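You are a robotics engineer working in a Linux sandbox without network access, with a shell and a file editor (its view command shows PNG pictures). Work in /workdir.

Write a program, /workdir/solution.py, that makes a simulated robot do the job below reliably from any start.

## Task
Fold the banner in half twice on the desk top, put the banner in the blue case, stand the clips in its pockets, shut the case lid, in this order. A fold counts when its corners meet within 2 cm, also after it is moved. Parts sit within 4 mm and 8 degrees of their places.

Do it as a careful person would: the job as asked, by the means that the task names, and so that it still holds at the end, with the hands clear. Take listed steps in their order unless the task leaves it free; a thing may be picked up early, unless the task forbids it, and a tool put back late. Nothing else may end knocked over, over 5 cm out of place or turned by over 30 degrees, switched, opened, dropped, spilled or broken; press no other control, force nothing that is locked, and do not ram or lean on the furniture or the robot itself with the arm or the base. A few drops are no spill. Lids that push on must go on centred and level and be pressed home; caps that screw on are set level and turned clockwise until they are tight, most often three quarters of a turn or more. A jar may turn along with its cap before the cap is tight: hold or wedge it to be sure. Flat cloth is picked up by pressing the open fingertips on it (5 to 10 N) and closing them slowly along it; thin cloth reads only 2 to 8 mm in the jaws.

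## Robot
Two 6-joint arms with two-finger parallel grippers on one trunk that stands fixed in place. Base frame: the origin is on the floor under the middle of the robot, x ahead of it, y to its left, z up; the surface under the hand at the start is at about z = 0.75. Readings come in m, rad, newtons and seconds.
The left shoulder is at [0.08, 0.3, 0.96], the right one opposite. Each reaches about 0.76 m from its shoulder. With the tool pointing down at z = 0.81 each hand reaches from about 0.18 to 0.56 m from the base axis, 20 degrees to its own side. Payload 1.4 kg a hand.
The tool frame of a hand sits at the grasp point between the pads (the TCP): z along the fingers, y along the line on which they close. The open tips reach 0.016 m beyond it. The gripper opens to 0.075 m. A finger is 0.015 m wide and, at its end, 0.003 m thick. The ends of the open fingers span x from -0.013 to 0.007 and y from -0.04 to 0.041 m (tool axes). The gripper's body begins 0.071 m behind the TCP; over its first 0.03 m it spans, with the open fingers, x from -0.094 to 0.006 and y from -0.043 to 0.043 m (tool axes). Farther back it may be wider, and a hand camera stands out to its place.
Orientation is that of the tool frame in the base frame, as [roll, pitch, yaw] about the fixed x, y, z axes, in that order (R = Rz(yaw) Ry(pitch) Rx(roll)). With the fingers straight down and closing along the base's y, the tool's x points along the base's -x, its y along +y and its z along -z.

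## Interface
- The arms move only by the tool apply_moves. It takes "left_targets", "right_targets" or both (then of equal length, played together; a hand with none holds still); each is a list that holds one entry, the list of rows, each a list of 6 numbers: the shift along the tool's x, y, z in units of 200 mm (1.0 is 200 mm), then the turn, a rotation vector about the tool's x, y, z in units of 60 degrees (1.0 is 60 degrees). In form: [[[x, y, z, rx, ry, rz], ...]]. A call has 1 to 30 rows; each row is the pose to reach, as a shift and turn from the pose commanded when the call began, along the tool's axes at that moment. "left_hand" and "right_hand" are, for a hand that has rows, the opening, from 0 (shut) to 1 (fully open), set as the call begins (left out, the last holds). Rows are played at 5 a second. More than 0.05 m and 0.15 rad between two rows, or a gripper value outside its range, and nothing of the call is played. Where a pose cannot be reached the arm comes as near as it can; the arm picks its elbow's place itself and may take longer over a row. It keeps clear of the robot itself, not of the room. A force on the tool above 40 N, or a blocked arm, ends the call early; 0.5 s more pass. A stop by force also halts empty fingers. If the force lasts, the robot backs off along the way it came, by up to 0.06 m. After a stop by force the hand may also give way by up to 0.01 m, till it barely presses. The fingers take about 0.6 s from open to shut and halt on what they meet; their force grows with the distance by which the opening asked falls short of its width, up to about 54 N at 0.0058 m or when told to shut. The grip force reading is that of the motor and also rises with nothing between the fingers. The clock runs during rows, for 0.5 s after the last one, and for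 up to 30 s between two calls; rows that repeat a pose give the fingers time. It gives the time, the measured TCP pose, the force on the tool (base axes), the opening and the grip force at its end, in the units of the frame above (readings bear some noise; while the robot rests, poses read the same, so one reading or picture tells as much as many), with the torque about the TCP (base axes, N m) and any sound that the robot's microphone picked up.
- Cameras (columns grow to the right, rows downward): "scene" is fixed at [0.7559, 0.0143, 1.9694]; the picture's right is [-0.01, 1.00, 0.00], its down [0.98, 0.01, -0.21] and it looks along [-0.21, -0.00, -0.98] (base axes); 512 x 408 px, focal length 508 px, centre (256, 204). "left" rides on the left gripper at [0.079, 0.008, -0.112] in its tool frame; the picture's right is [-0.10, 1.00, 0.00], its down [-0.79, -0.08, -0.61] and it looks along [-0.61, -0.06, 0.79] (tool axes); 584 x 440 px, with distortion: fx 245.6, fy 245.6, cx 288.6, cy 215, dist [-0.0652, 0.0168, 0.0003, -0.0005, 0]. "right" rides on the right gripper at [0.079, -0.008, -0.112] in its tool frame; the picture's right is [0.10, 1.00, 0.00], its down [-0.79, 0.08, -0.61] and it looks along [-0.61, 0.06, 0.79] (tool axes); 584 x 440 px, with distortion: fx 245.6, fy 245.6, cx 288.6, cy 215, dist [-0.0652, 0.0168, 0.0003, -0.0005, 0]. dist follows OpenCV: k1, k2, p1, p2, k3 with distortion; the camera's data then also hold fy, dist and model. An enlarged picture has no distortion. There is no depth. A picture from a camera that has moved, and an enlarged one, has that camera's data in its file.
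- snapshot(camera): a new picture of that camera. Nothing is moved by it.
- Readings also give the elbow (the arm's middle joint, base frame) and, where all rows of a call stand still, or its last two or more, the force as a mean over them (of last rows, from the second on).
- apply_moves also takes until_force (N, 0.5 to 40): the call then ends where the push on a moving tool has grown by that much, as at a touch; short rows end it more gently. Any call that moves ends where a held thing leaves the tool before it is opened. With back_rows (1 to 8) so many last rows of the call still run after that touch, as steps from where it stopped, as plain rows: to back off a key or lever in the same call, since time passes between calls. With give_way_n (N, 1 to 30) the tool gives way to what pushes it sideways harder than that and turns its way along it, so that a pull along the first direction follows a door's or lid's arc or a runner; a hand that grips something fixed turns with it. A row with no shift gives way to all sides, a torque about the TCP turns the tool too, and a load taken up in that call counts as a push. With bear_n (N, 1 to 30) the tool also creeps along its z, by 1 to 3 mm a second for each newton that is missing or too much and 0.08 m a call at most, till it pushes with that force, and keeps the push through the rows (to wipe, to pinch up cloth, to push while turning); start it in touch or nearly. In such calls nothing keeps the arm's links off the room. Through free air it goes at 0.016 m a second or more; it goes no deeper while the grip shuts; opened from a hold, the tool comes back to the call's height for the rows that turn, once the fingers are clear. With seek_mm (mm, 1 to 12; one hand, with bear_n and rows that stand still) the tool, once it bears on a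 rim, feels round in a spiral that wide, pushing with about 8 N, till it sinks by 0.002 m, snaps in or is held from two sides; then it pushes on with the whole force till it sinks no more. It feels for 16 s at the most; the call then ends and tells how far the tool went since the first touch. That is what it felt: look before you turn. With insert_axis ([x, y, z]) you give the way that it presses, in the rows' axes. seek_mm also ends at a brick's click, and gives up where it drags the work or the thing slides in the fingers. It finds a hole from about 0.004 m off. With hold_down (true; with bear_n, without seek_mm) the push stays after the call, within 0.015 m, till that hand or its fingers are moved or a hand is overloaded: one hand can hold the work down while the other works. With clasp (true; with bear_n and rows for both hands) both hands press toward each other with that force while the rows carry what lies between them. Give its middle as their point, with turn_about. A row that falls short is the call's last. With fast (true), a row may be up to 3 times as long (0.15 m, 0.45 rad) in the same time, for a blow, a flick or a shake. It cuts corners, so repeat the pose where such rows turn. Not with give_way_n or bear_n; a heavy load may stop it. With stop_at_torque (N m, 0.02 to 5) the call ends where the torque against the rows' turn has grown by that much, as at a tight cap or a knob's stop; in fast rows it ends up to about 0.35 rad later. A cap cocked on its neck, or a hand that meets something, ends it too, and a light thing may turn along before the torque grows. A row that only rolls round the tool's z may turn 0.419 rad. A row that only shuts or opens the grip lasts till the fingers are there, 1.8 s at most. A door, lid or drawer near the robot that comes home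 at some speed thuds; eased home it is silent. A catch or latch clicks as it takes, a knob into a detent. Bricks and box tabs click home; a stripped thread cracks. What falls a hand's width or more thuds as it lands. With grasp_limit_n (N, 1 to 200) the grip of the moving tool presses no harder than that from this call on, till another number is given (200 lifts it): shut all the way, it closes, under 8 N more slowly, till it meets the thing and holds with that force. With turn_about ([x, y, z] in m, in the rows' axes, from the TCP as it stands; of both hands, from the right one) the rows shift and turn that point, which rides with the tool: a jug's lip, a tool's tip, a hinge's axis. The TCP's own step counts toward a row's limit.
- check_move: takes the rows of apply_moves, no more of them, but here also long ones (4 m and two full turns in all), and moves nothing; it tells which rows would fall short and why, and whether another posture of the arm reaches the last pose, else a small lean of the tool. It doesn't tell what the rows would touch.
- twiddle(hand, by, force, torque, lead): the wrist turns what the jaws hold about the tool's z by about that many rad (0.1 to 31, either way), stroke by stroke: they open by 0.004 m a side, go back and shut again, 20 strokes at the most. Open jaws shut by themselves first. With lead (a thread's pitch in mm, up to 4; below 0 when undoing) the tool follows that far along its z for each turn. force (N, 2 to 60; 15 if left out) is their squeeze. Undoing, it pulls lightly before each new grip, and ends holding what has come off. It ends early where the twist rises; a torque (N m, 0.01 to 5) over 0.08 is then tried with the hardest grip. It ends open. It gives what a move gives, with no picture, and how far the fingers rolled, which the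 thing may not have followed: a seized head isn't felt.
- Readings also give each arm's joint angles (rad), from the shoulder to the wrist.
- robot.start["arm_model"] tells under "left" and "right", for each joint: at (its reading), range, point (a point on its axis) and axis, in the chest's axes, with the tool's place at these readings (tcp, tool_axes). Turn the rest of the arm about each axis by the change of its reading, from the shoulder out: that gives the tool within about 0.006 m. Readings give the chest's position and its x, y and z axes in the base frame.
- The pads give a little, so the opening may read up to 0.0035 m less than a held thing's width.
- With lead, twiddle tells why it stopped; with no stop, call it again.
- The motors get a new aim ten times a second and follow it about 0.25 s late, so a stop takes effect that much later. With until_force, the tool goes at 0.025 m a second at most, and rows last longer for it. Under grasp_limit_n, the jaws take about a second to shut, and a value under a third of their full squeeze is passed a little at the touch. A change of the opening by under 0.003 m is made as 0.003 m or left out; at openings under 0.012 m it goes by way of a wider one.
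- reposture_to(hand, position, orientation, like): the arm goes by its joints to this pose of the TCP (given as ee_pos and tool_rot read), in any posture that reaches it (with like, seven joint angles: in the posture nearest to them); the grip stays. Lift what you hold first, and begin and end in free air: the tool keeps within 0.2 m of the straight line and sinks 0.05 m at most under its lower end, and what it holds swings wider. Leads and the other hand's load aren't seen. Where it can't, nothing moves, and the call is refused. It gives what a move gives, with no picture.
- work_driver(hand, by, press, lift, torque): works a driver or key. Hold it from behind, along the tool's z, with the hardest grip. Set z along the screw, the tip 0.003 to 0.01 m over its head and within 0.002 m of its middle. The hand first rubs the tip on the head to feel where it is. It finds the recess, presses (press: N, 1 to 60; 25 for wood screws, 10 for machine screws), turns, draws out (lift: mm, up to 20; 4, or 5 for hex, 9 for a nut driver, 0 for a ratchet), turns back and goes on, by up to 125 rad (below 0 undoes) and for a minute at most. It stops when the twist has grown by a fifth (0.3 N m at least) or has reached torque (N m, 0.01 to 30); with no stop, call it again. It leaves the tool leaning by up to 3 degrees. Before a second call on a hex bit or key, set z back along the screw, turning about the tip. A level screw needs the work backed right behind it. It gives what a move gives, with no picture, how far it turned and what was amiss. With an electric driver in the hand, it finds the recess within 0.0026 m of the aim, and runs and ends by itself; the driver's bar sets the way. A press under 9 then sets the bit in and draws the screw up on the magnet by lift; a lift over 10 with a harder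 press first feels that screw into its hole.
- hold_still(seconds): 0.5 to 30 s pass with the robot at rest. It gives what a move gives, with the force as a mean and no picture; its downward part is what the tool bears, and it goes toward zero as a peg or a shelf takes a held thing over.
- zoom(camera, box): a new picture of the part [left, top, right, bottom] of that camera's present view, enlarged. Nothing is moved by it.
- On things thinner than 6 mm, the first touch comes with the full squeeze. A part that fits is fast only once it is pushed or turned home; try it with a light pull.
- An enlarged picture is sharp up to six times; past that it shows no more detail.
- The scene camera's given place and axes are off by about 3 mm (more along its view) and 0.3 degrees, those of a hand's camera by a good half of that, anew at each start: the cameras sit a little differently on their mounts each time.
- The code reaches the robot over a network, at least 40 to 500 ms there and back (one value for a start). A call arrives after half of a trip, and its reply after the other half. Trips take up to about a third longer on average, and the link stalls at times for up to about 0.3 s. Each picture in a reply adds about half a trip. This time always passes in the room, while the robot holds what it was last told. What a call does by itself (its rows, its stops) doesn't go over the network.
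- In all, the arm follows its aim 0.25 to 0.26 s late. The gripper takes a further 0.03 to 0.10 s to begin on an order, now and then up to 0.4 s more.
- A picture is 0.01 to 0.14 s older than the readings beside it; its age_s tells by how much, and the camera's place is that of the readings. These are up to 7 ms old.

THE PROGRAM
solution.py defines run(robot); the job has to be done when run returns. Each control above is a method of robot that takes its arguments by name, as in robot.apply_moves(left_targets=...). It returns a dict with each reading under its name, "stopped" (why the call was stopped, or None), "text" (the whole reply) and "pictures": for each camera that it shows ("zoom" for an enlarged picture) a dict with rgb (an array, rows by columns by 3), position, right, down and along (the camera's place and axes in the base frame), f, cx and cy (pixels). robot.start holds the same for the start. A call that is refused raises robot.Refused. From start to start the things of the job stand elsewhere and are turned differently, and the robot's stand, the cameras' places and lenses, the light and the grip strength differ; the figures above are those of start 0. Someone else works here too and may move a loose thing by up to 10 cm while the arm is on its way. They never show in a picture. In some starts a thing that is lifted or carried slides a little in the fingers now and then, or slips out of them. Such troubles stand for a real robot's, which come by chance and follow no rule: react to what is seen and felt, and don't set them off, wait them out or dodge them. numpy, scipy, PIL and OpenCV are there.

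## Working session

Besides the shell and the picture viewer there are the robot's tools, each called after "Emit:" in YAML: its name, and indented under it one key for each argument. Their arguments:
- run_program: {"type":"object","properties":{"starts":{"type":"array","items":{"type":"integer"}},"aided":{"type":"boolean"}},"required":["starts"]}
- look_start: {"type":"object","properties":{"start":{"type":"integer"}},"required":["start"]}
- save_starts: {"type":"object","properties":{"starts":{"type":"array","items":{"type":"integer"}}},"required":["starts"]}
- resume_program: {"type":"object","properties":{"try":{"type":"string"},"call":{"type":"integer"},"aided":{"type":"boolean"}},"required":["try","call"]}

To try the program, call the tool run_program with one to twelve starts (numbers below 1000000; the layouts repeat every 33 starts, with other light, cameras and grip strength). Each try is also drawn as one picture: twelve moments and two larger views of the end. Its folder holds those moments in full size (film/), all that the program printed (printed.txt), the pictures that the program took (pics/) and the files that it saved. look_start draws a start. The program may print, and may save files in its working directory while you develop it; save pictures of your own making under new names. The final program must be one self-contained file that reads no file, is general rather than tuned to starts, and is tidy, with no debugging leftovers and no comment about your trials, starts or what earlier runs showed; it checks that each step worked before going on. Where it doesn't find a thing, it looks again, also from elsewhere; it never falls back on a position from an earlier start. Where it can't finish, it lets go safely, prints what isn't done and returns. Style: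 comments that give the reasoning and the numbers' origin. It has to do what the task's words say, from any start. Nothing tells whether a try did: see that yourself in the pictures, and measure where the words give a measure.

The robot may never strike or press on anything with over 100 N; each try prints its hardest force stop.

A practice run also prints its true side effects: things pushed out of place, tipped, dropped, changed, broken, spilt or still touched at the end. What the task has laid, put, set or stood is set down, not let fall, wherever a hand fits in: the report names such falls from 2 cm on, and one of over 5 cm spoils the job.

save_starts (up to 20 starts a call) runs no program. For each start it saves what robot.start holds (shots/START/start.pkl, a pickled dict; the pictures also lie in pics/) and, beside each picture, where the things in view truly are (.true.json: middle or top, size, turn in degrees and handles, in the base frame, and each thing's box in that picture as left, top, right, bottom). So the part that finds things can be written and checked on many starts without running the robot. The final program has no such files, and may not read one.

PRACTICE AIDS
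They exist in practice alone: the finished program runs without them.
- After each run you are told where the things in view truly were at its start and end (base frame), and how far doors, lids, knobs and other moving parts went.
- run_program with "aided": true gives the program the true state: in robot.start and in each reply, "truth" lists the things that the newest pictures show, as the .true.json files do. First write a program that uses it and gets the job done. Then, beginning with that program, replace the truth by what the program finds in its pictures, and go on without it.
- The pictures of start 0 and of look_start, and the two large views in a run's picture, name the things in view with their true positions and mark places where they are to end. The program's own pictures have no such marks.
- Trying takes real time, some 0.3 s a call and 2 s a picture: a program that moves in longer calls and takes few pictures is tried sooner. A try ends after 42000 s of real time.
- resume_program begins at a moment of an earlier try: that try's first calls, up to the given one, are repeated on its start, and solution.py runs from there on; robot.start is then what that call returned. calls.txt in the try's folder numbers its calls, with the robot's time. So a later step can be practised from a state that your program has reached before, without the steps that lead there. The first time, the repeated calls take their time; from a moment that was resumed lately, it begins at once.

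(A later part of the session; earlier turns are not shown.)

View /workdir/v/a.png

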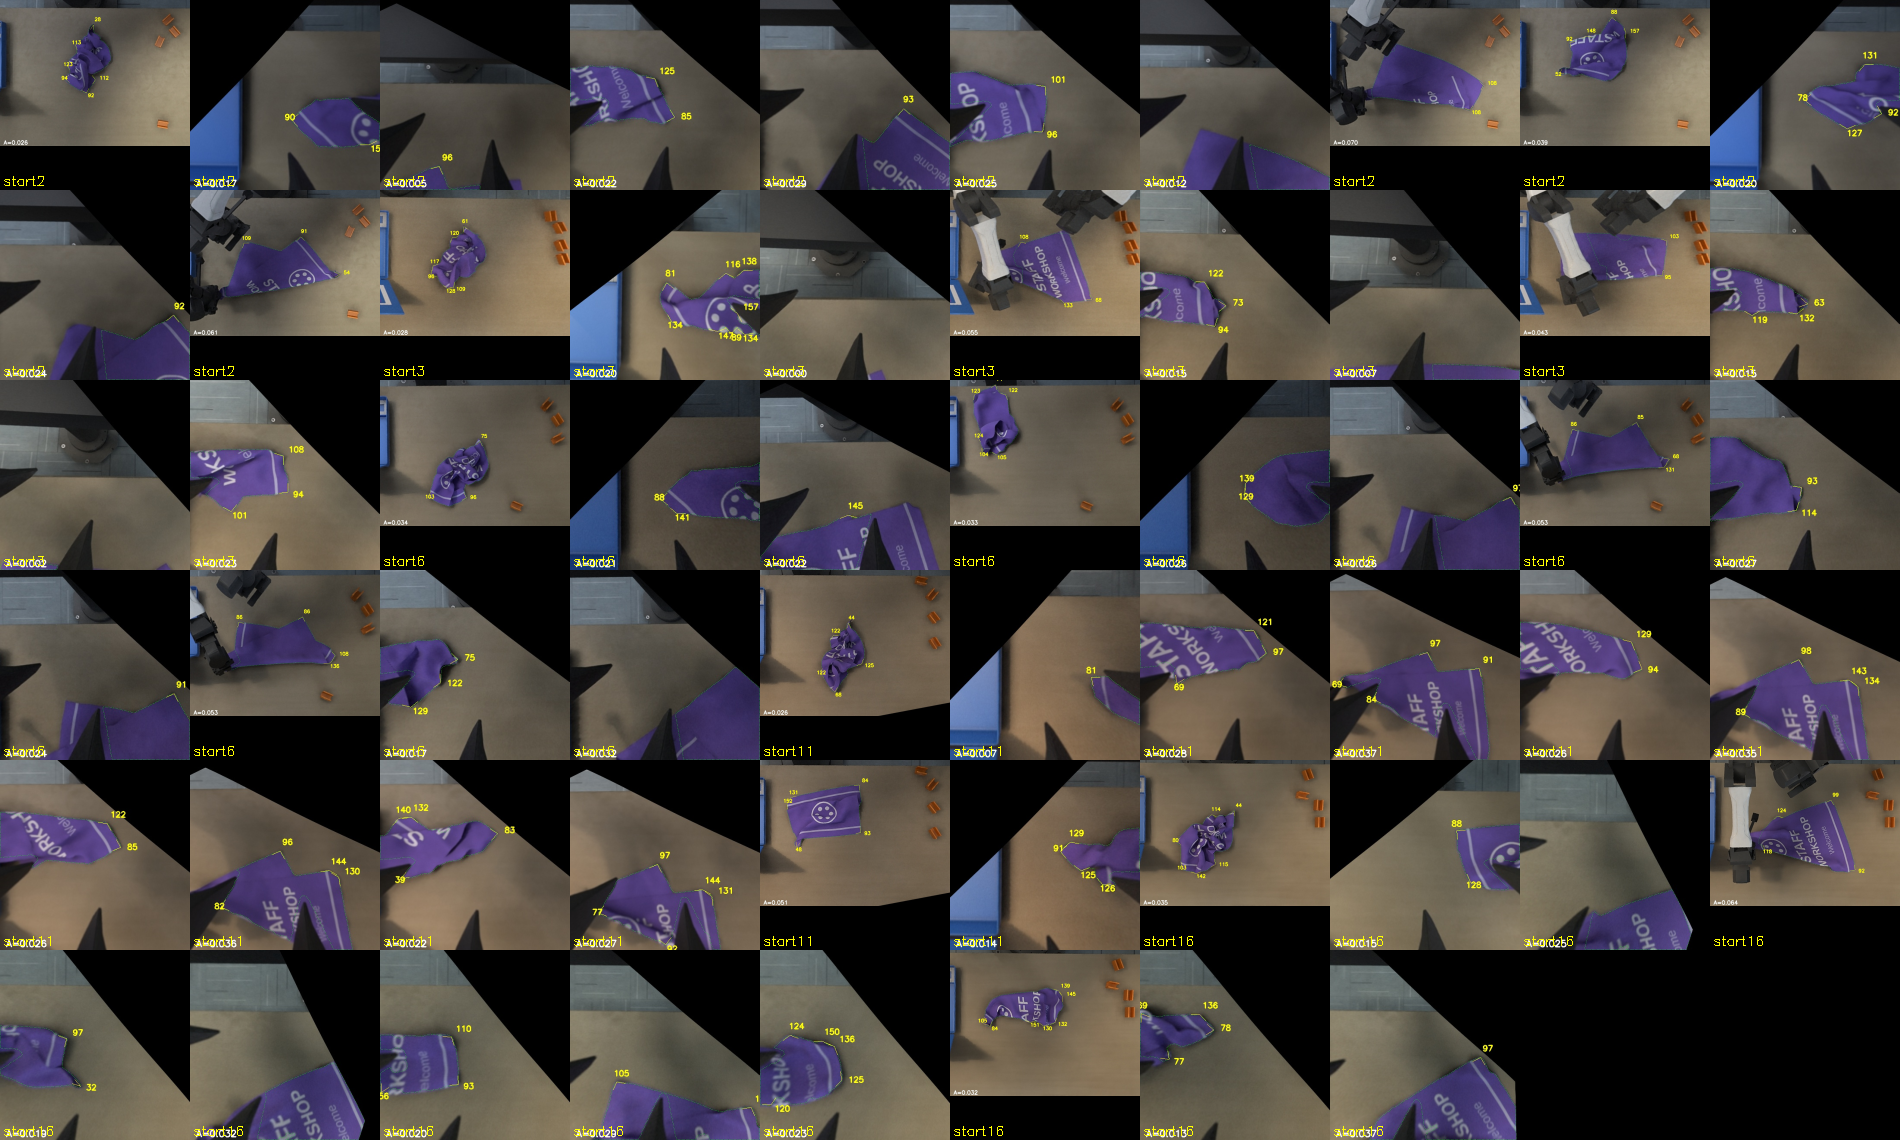

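```bash
cd /workdir; ls; wc -l src/*.py dev/dbg.py dev/e20.py dev/e21.py; cat src/10_motion.py
```

```text
__pycache__
dev
old
pics
runs
shots
solution.py
src
src_v1
src_v2
src_v3
start0
v
   393 src/10_motion.py
   109 src/20_pictures.py
   132 src/25_fitting.py
    71 src/27_models.py
   146 src/30_bannerview.py
    62 src/35_clipview.py
   170 src/40_eyes.py
    91 src/45_calibration.py
    98 src/48_crew.py
   315 src/50_cloth.py
   214 src/55_spread.py
   104 src/60_fold.py
    62 src/65_stow.py
   266 src/70_clips.py
   106 src/80_lid.py
   180 dev/dbg.py
    96 dev/e20.py
    22 dev/e21.py
  2637 total
import re
from copy import copy
from functools import lru_cache
from itertools import chain, islice, product

import numpy as np
import cv2
from scipy import ndimage
from scipy.optimize import least_squares
from scipy.spatial.transform import Rotation

# ---------------------------------------------------------------------------------------------
# Geometry of the arms
# ---------------------------------------------------------------------------------------------

HANDS = ("left", "right")
SIDE = {"left": 1.0, "right": -1.0}
OTHER = {"left": "right", "right": "left"}
DESK_Z = 0.75
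TIP = 0.016  # the fingertips reach this far beyond the TCP
FULL_GAP = 0.075
ROW_TIME, LONGEST_ROW = 0.2, 0.125
UP = np.array([0.0, 0.0, 1.0])
POINTING_DOWN = np.diag([-1.0, 1.0, -1.0])

# Link sizes and joint ranges, read off robot.start["arm_model"].
ARM_ROOT = {hand: np.array([0.06, 0.3 * SIDE[hand]]) for hand in HANDS}
SHOULDER_OUT, SHOULDER_Z = 0.02, 0.96
UPPER_ARM, FOREARM, WRIST_LINK, ELBOW_ZERO = 0.264, 0.2523, 0.074, 0.240
WRIST_TO_TCP = np.array([0.0437, 0.0, 0.1664])
JOINT_LOW = np.array([-2.58, -1.536, 0.30, -1.536, -1.536, -2.059])
JOINT_HIGH = np.array([2.58, 2.059, 3.054, 1.536, 1.536, 2.059])
# Where there is a choice the elbow is kept bent: stretched, its friction can read as a force of 40 N on the tool.
ELBOW_BENT = 0.58
MOST_TWIST = 1.92  # of the hand's yaw from the arm's own direction: the last joint's range, less a margin
# Friction stops each joint short of its command; this is four fifths of that angle, so as not to overshoot.
JOINT_DRAG = np.radians([0.25, 1.0, 0.8, 0.6, 0.35, 0.6])
# Spheres (x, y, z, radius in the tool's axes) round wrist, gripper, fingers and camera, sized from pictures.
HAND_SPHERES = np.array([[-0.044, 0, -0.166, 0.045], [-0.044, 0, -0.115, 0.052], [-0.04, 0.035, -0.07, 0.035],
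                         [-0.04, -0.035, -0.07, 0.035], [-0.02, 0.035, -0.03, 0.022], [-0.02, -0.035, -0.03, 0.022],
                         [-0.003, 0.025, 0.004, 0.012], [-0.003, -0.025, 0.004, 0.012], [0.035, 0, -0.125, 0.022],
                         [0.079, 0, -0.112, 0.025]])
# The robot refuses poses that it reckons too near to itself; these margins cover how its reckoning differs from the spheres.
ARM_ROOM, TRUNK_ROOM = 0.02, 0.015


class Trouble(Exception):
    """A step failed in a way that the program cannot mend."""


def unit(v):
    return np.asarray(v, float) / (np.linalg.norm(v) + 1e-12)


def norm(v):
    return float(np.linalg.norm(v))


def wrap(angle, period=2 * np.pi):
    return (angle + period / 2) % period - period / 2


def bearing(v):
    return float(np.arctan2(v[1], v[0]))


def heading(angle):
    return np.array([np.cos(angle), np.sin(angle)])


def across(v):
    """The plane vector v turned a quarter turn to the left."""
    return np.array([-v[1], v[0]])


def at(xy, height):
    """The point this high above the desk."""
    return np.array([xy[0], xy[1], DESK_Z + height])


def turn(rotvec):
    return cv2.Rodrigues(np.asarray(rotvec, float))[0]


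def yawed(yaw):
    return turn(UP * yaw)


def turn_between(a, b):
    """Rotation vector, in base axes, that takes orientation a to b."""
    return Rotation.from_matrix(b @ a.T).as_rotvec()


def tool(yaw, tilt=0.0, toward=None):
    """Fingers down, closing across the direction yaw, then swung out by tilt toward a bearing."""
    toward = yaw if toward is None else toward
    axis = np.array([np.sin(toward), -np.cos(toward), 0.0])
    return turn(axis * tilt) @ turn(UP * yaw) @ POINTING_DOWN


def outward(hand, point):
    """The bearing of a point as seen from the arm's first joint."""
    return bearing(np.asarray(point)[:2] - ARM_ROOT[hand])


def joints_for(hand, position, axes):
    """Inverse kinematics: the six joint angles, and by how far (m) the pose is beyond the stretched arm."""
    wrist = position - axes @ WRIST_TO_TCP
    swing = outward(hand, wrist)
    local = turn(-UP * swing) @ axes
    sideways = np.arcsin(np.clip(local[1, 2], -1, 1))
    pitch = np.arctan2(local[0, 2], local[2, 2]) % (2 * np.pi)
    roll = bearing(((turn([0, pitch, 0]) @ turn([-sideways, 0, 0])).T @ local)[:, 0])
    out = norm(wrist[:2] - ARM_ROOT[hand]) - SHOULDER_OUT - WRIST_LINK * np.sin(pitch)
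    up = wrist[2] - SHOULDER_Z - WRIST_LINK * np.cos(pitch)
    span = np.hypot(out, up)
    bend = np.arccos(np.clip((span**2 - UPPER_ARM**2 - FOREARM**2) / (2 * UPPER_ARM * FOREARM), -1, 1))
    shoulder = np.arctan2(out, up) - np.arctan2(FOREARM * np.sin(bend), UPPER_ARM + FOREARM * np.cos(bend))
    elbow = bend + ELBOW_ZERO
    joints = np.array([swing, shoulder, elbow, wrap(pitch - shoulder - elbow), sideways, roll])
    return joints, max(0.0, span - UPPER_ARM - FOREARM)


def pose_for(hand, joints):
    """Forward kinematics."""
    swing, shoulder, elbow, wrist, sideways, roll = joints
    slopes = np.array([shoulder, shoulder + elbow - ELBOW_ZERO, shoulder + elbow + wrist])
    links = np.array([UPPER_ARM, FOREARM, WRIST_LINK])
    centre = np.append(ARM_ROOT[hand] + heading(swing) * (SHOULDER_OUT + links @ np.sin(slopes)),
                       SHOULDER_Z + links @ np.cos(slopes))
    axes = turn(UP * swing) @ turn([0, slopes[2], 0]) @ turn([-sideways, 0, 0]) @ turn(UP * roll)
    return centre + axes @ WRIST_TO_TCP, axes


def jacobian(hand, joints):
    """Shift and turn of the tool (rows) for each joint (columns)."""
    position, axes = pose_for(hand, joints)
    nudged = [pose_for(hand, joints + 1e-5 * step) for step in np.eye(6)]
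    return np.array([np.append(p - position, turn_between(axes, r)) for p, r in nudged]).T / 1e-5


def joint_room(hand, position, axes, elbow=ELBOW_BENT):
    """How far (rad) the joint nearest to a limit stays from it at this pose; below 0 if out of reach."""
    joints, beyond = joints_for(hand, position, axes)
    return float(min(*(joints - JOINT_LOW), *(JOINT_HIGH - joints), joints[2] - elbow)) - 10 * beyond


def blend(a, b, share):
    return a[0] + (b[0] - a[0]) * share, turn(turn_between(a[1], b[1]) * share) @ a[1]


def stride(a, b):
    """The distance between two poses; as in a row's limits, 3 rad count as a metre."""
    return max(norm(b[0] - a[0]), norm(turn_between(a[1], b[1])) / 3)


def within_reach(hand, pose):
    """The pose, with the fingers swung outward as far as it takes to keep the joints off their limits."""
    point, axes = pose
    pivot = np.append(-across(heading(outward(hand, point))), 0)
    best, most = pose, -np.inf
    for tilt in np.arange(0, 1.2, 0.03):
        leaning = turn(pivot * tilt) @ axes
        room = joint_room(hand, point, leaning, elbow=0)
        if room > 0.05:
            return point, leaning
        if room > most + 0.01:
            best, most = (point, leaning), room
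    return best


def swung(hand, a, b, share):
    """A pose between a and b on an arc round the arm's root, on which no joint turns the long way round."""
    polar = [np.array([outward(hand, p), norm(p[:2] - ARM_ROOT[hand]), p[2]]) for p, _ in (a, b)]
    swing, radius, z = polar[0] + share * (polar[1] - polar[0])
    joints = [joints_for(hand, *pose)[0] for pose in (a, b)]
    axes = pose_for(hand, joints[0] + share * (joints[1] - joints[0]))[1]
    return np.append(ARM_ROOT[hand] + radius * heading(swing), z), axes


def arm_spheres(hand, pose):
    """Middles and radii of spheres that hold the arm from the middle of the upper arm on."""
    point, axes = pose
    swing, shoulder, elbow, wrist = joints_for(hand, point, axes)[0][:4]

    def along(slope):
        return np.append(np.sin(slope) * heading(swing), np.cos(slope))

    joint = np.append(ARM_ROOT[hand] + SHOULDER_OUT * heading(swing), SHOULDER_Z) + UPPER_ARM * along(shoulder)
    forearm = joint + np.outer(np.linspace(0, FOREARM, 5), along(shoulder + elbow - ELBOW_ZERO))
    motor = point - axes @ WRIST_TO_TCP + 0.055 * along(shoulder + elbow + wrist - np.pi / 2)
    middles = np.vstack([forearm, motor, point + HAND_SPHERES[:, :3] @ axes.T, joint - 0.1 * along(shoulder)])
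    return middles, np.concatenate([[0.065] + [0.05] * 4, [0.042], HAND_SPHERES[:, 3], [0.045]])


def between_arms(poses):
    """How far the two arms stay from each other."""
    (left, left_radii), (right, right_radii) = (arm_spheres(hand, poses[hand]) for hand in HANDS)
    return float((np.linalg.norm(left[:, None] - right, axis=-1) - left_radii[:, None] - right_radii).min())


def off_trunk(hand, pose):
    """How far the hand stays from the beam that carries the arms, whose size is that which check_move keeps off."""
    middles, radii = arm_spheres(hand, pose)
    return float((np.linalg.norm(np.maximum(np.abs(middles) - [0.166, 0.44, 0.871], 0), axis=1) - radii).min())


def off_desk(hand, pose):
    """How far the gripper's body and the camera stay above the desk."""
    middles, radii = arm_spheres(hand, pose)
    return float((middles[:, 2] - radii)[radii >= 0.025].min() - DESK_Z)


def yaw_of(axes):
    """The yaw that tool() was given, for a tool that leans by less than a quarter turn."""
    lean = np.cross(axes[:, 2], -UP)
    return bearing(turn(unit(lean) * np.arccos(np.clip(-axes[2, 2], -1, 1))) @ -axes[:, 0])


def upright(hand, point, yaw=None, room=0.15):
    """The pose at a point with the fingers as near to vertical as the reach allows."""
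    point, out = np.array(point, float), outward(hand, point)
    yaw = out if yaw is None else out + np.clip(wrap(yaw - out), -1.8, 1.8)
    poses = [(point, tool(yaw, tilt, out)) for tilt in np.arange(0, 1.6, 0.04)]
    rooms = [min(joint_room(hand, *pose), room) for pose in poses]
    return poses[int(np.argmax(rooms))]


def fingertips(pose):
    return pose[0] + TIP * pose[1][:, 2]


def fingertips_at(hand, point, axes):
    """The pose with the fingertips at a point, its axes turned and swung outward no more than the joints require."""
    out = outward(hand, point)
    twist = wrap(yaw_of(axes) - out)
    axes = yawed(np.clip(twist, -MOST_TWIST, MOST_TWIST) - twist) @ axes
    best, most = None, -np.inf
    for tilt in np.arange(0, 1.6, 0.04):
        leaning = turn(np.append(-across(heading(out)), 0) * tilt) @ axes
        pose = point - TIP * leaning[:, 2], leaning
        room = joint_room(hand, *pose)
        if room > 0.11:
            return pose
        if room > most + 0.01:
            best, most = pose, room
    return best


def both_at(places, axes):
    """Poses for both hands' fingertips at these places, leaning apart as far as the arms need room."""
    pivot = np.append(across(unit((places["left"] - places["right"])[:2])), 0)
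    best, most = None, -np.inf
    for lean in np.arange(0, 0.71, 0.1):
        poses = {hand: fingertips_at(hand, places[hand], turn(pivot * lean * SIDE[hand]) @ axes[hand]) for hand in HANDS}
        room = between_arms(poses)
        if room > ARM_ROOM:
            return poses
        if room > most:
            best, most = poses, room
    return best


class Arms:
    """Moves the hands to true poses in the base frame, making up for the joints' zero errors and friction."""

    def __init__(self, robot):
        self.robot = robot
        self.state = robot.start
        self.zero_error = {hand: np.zeros(6) for hand in HANDS}
        self.sent, self.aim, self.lead = {}, {}, {}
        self.clicks, self.adrift = 0, set()
        for hand in HANDS:
            self.take_reading_as_aim(hand)

    def reading(self, hand):
        axes = Rotation.from_euler("xyz", self.state[hand + "_tool_rot"]).as_matrix()
        return np.array(self.state[hand + "_ee_pos"]), axes

    def joints(self, hand):
        return joints_for(hand, *self.reading(hand))[0] + self.zero_error[hand]

    def pose(self, hand):
        return pose_for(hand, self.joints(hand))

    def gap(self, hand):
        return self.state[hand + "_finger_gap"]

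    def set_zero_error(self, hand, zero_error):
        self.aim[hand] = pose_for(hand, joints_for(hand, *self.aim[hand])[0] + zero_error - self.zero_error[hand])
        self.zero_error[hand] = zero_error

    def take_reading_as_aim(self, hand):
        self.sent[hand], self.aim[hand], self.lead[hand] = self.reading(hand), self.pose(hand), np.zeros(6)

    def regain(self, hand):
        """Rows count from the commanded pose, which is only roughly known after a stop: this sets it anew, in free air."""
        if hand in self.adrift:
            point, axes = self.sent[hand]
            self.state = self.robot.reposture_to(hand=hand, position=point.tolist(), like=list(self.state[hand + "_joint angles"]),
                                                 orientation=Rotation.from_matrix(axes).as_euler("xyz").tolist())
            self.adrift.remove(hand)

    def _commands(self, hand, poses):
        """The poses to ask for: each joint's command leads by its drag in the direction in which it moves."""
        commands, before = [], joints_for(hand, *self.aim[hand])[0]
        for pose in poses:
            joints, lead = joints_for(hand, *pose)[0], self.lead[hand]
            self.lead[hand] = np.clip(lead + 3 * (joints - before), np.minimum(lead, -JOINT_DRAG), np.maximum(lead, JOINT_DRAG))
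            commands.append(pose_for(hand, np.clip(joints + self.lead[hand] - self.zero_error[hand], JOINT_LOW, JOINT_HIGH)))
            before = joints
        return commands

    def _play(self, rows, gaps=None, **options):
        """One call of apply_moves. Returns why it ended early, if it did."""
        commands = {hand: self._commands(hand, poses) for hand, poses in rows.items()}
        for hand, poses in commands.items():
            origin, axes = self.sent[hand]
            options[hand + "_targets"] = [[
                (axes.T @ (p - origin) / 0.2).tolist() + (axes.T @ turn_between(axes, r) / (np.pi / 3)).tolist()
                for p, r in poses]]
            if max(map(stride, [self.sent[hand]] + poses, poses)) > 0.049:
                options["fast"] = True
        for hand, gap in (gaps or {}).items():
            options[hand + "_hand"] = float(np.clip(gap / FULL_GAP, 0, 1))
        self.state = self.robot.apply_moves(**options)
        self.clicks += "click" in self.state["text"]
        stopped = self.state["stopped"]
        if "out of reach" in self.state["text"]:
            stopped = "a row fell short"
        for hand in HANDS if stopped else ():
            # A stop also makes an idle hand's present place its command.
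            self.take_reading_as_aim(hand)
            self.adrift.add(hand)
        for hand in () if stopped else rows:
            self.sent[hand], self.aim[hand] = commands[hand][-1], rows[hand][-1]
        return stopped

    def follow(self, paths, speed=0.2, gaps=None, wait=0, **options):
        """Move the hands in step through their waypoints; speed is in m/s, or a list with one for each leg."""
        legs = len(next(iter(paths.values())))
        rows = {hand: [] for hand in paths}
        for leg, pace in enumerate(np.broadcast_to(speed, legs)):
            ends = {hand: (path[leg - 1] if leg else self.aim[hand], path[leg]) for hand, path in paths.items()}
            count = max(1, int(np.ceil(max(stride(*pair) for pair in ends.values()) / (ROW_TIME * pace))))
            shares = np.arange(1, count + 1) / count
            if leg == legs - 1 and pace > 0.15:
                shares = np.insert(shares, -1, 1 - 0.25 / count)  # a gentle stop, as the wrist trails
            for hand, pair in ends.items():
                rows[hand] += [within_reach(hand, blend(*pair, share)) for share in shares]
        return self.play(rows, gaps, wait, **options)

    def play(self, rows, gaps=None, wait=0, despite=("arm was blocked",), **options):
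        """Any number of rows; a hand that has fewer waits for the other.

        A stop for one of the reasons in despite, which a sticking joint can also set off, is passed over once.
        """
        count = max(map(len, rows.values())) + wait
        steps = {hand: [self.aim[hand]] for hand in rows}
        for index in range(count):
            ends = {hand: (steps[hand][-1], poses[min(index, len(poses) - 1)]) for hand, poses in rows.items()}
            parts = 1 + int(max(stride(*pair) for pair in ends.values()) / LONGEST_ROW)
            for hand, pair in ends.items():
                steps[hand] += [blend(*pair, part / parts) for part in range(1, parts + 1)]
        for first in range(1, len(next(iter(steps.values()))), 30):
            stopped = self._play({hand: poses[first:first + 30] for hand, poses in steps.items()}, gaps, **options)
            row = re.search(r"in row (\d+)", stopped or "")
            if row and any(reason in stopped for reason in despite):
                rest = {hand: poses[min(first + int(row[1]), len(poses)) - 1:] for hand, poses in steps.items()}
                return self.play(rest, gaps, despite=(), **options)
            if stopped:
                return stopped
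        return None

    def go(self, hand, *waypoints, gap=None, **options):
        return self.follow({hand: list(waypoints)}, gaps=None if gap is None else {hand: gap}, **options)

    def grip(self, gaps, **options):
        return self.play({hand: [self.aim[hand]] for hand in gaps}, gaps, **options)

    def settle(self, hands, tolerance=0.001, tries=4):
        """Nudge the joints' commands till the hands, which must be free of contact, rest at their aims."""
        for _ in range(tries):
            off = [hand for hand in hands if stride(self.pose(hand), self.aim[hand]) > tolerance]
            if not off:
                return
            for hand in off:
                miss = joints_for(hand, *self.aim[hand])[0] - self.joints(hand)
                way = np.sign(miss)
                # A joint sticks till its command is a whole drag ahead; what it already has of that counts.
                lead = way * np.maximum(way * (self.lead[hand] + miss), 0.8 * JOINT_DRAG)
                self.lead[hand] = np.where(np.abs(miss) > 0.001, lead, self.lead[hand])
            self.play({hand: [self.aim[hand]] for hand in off})
```

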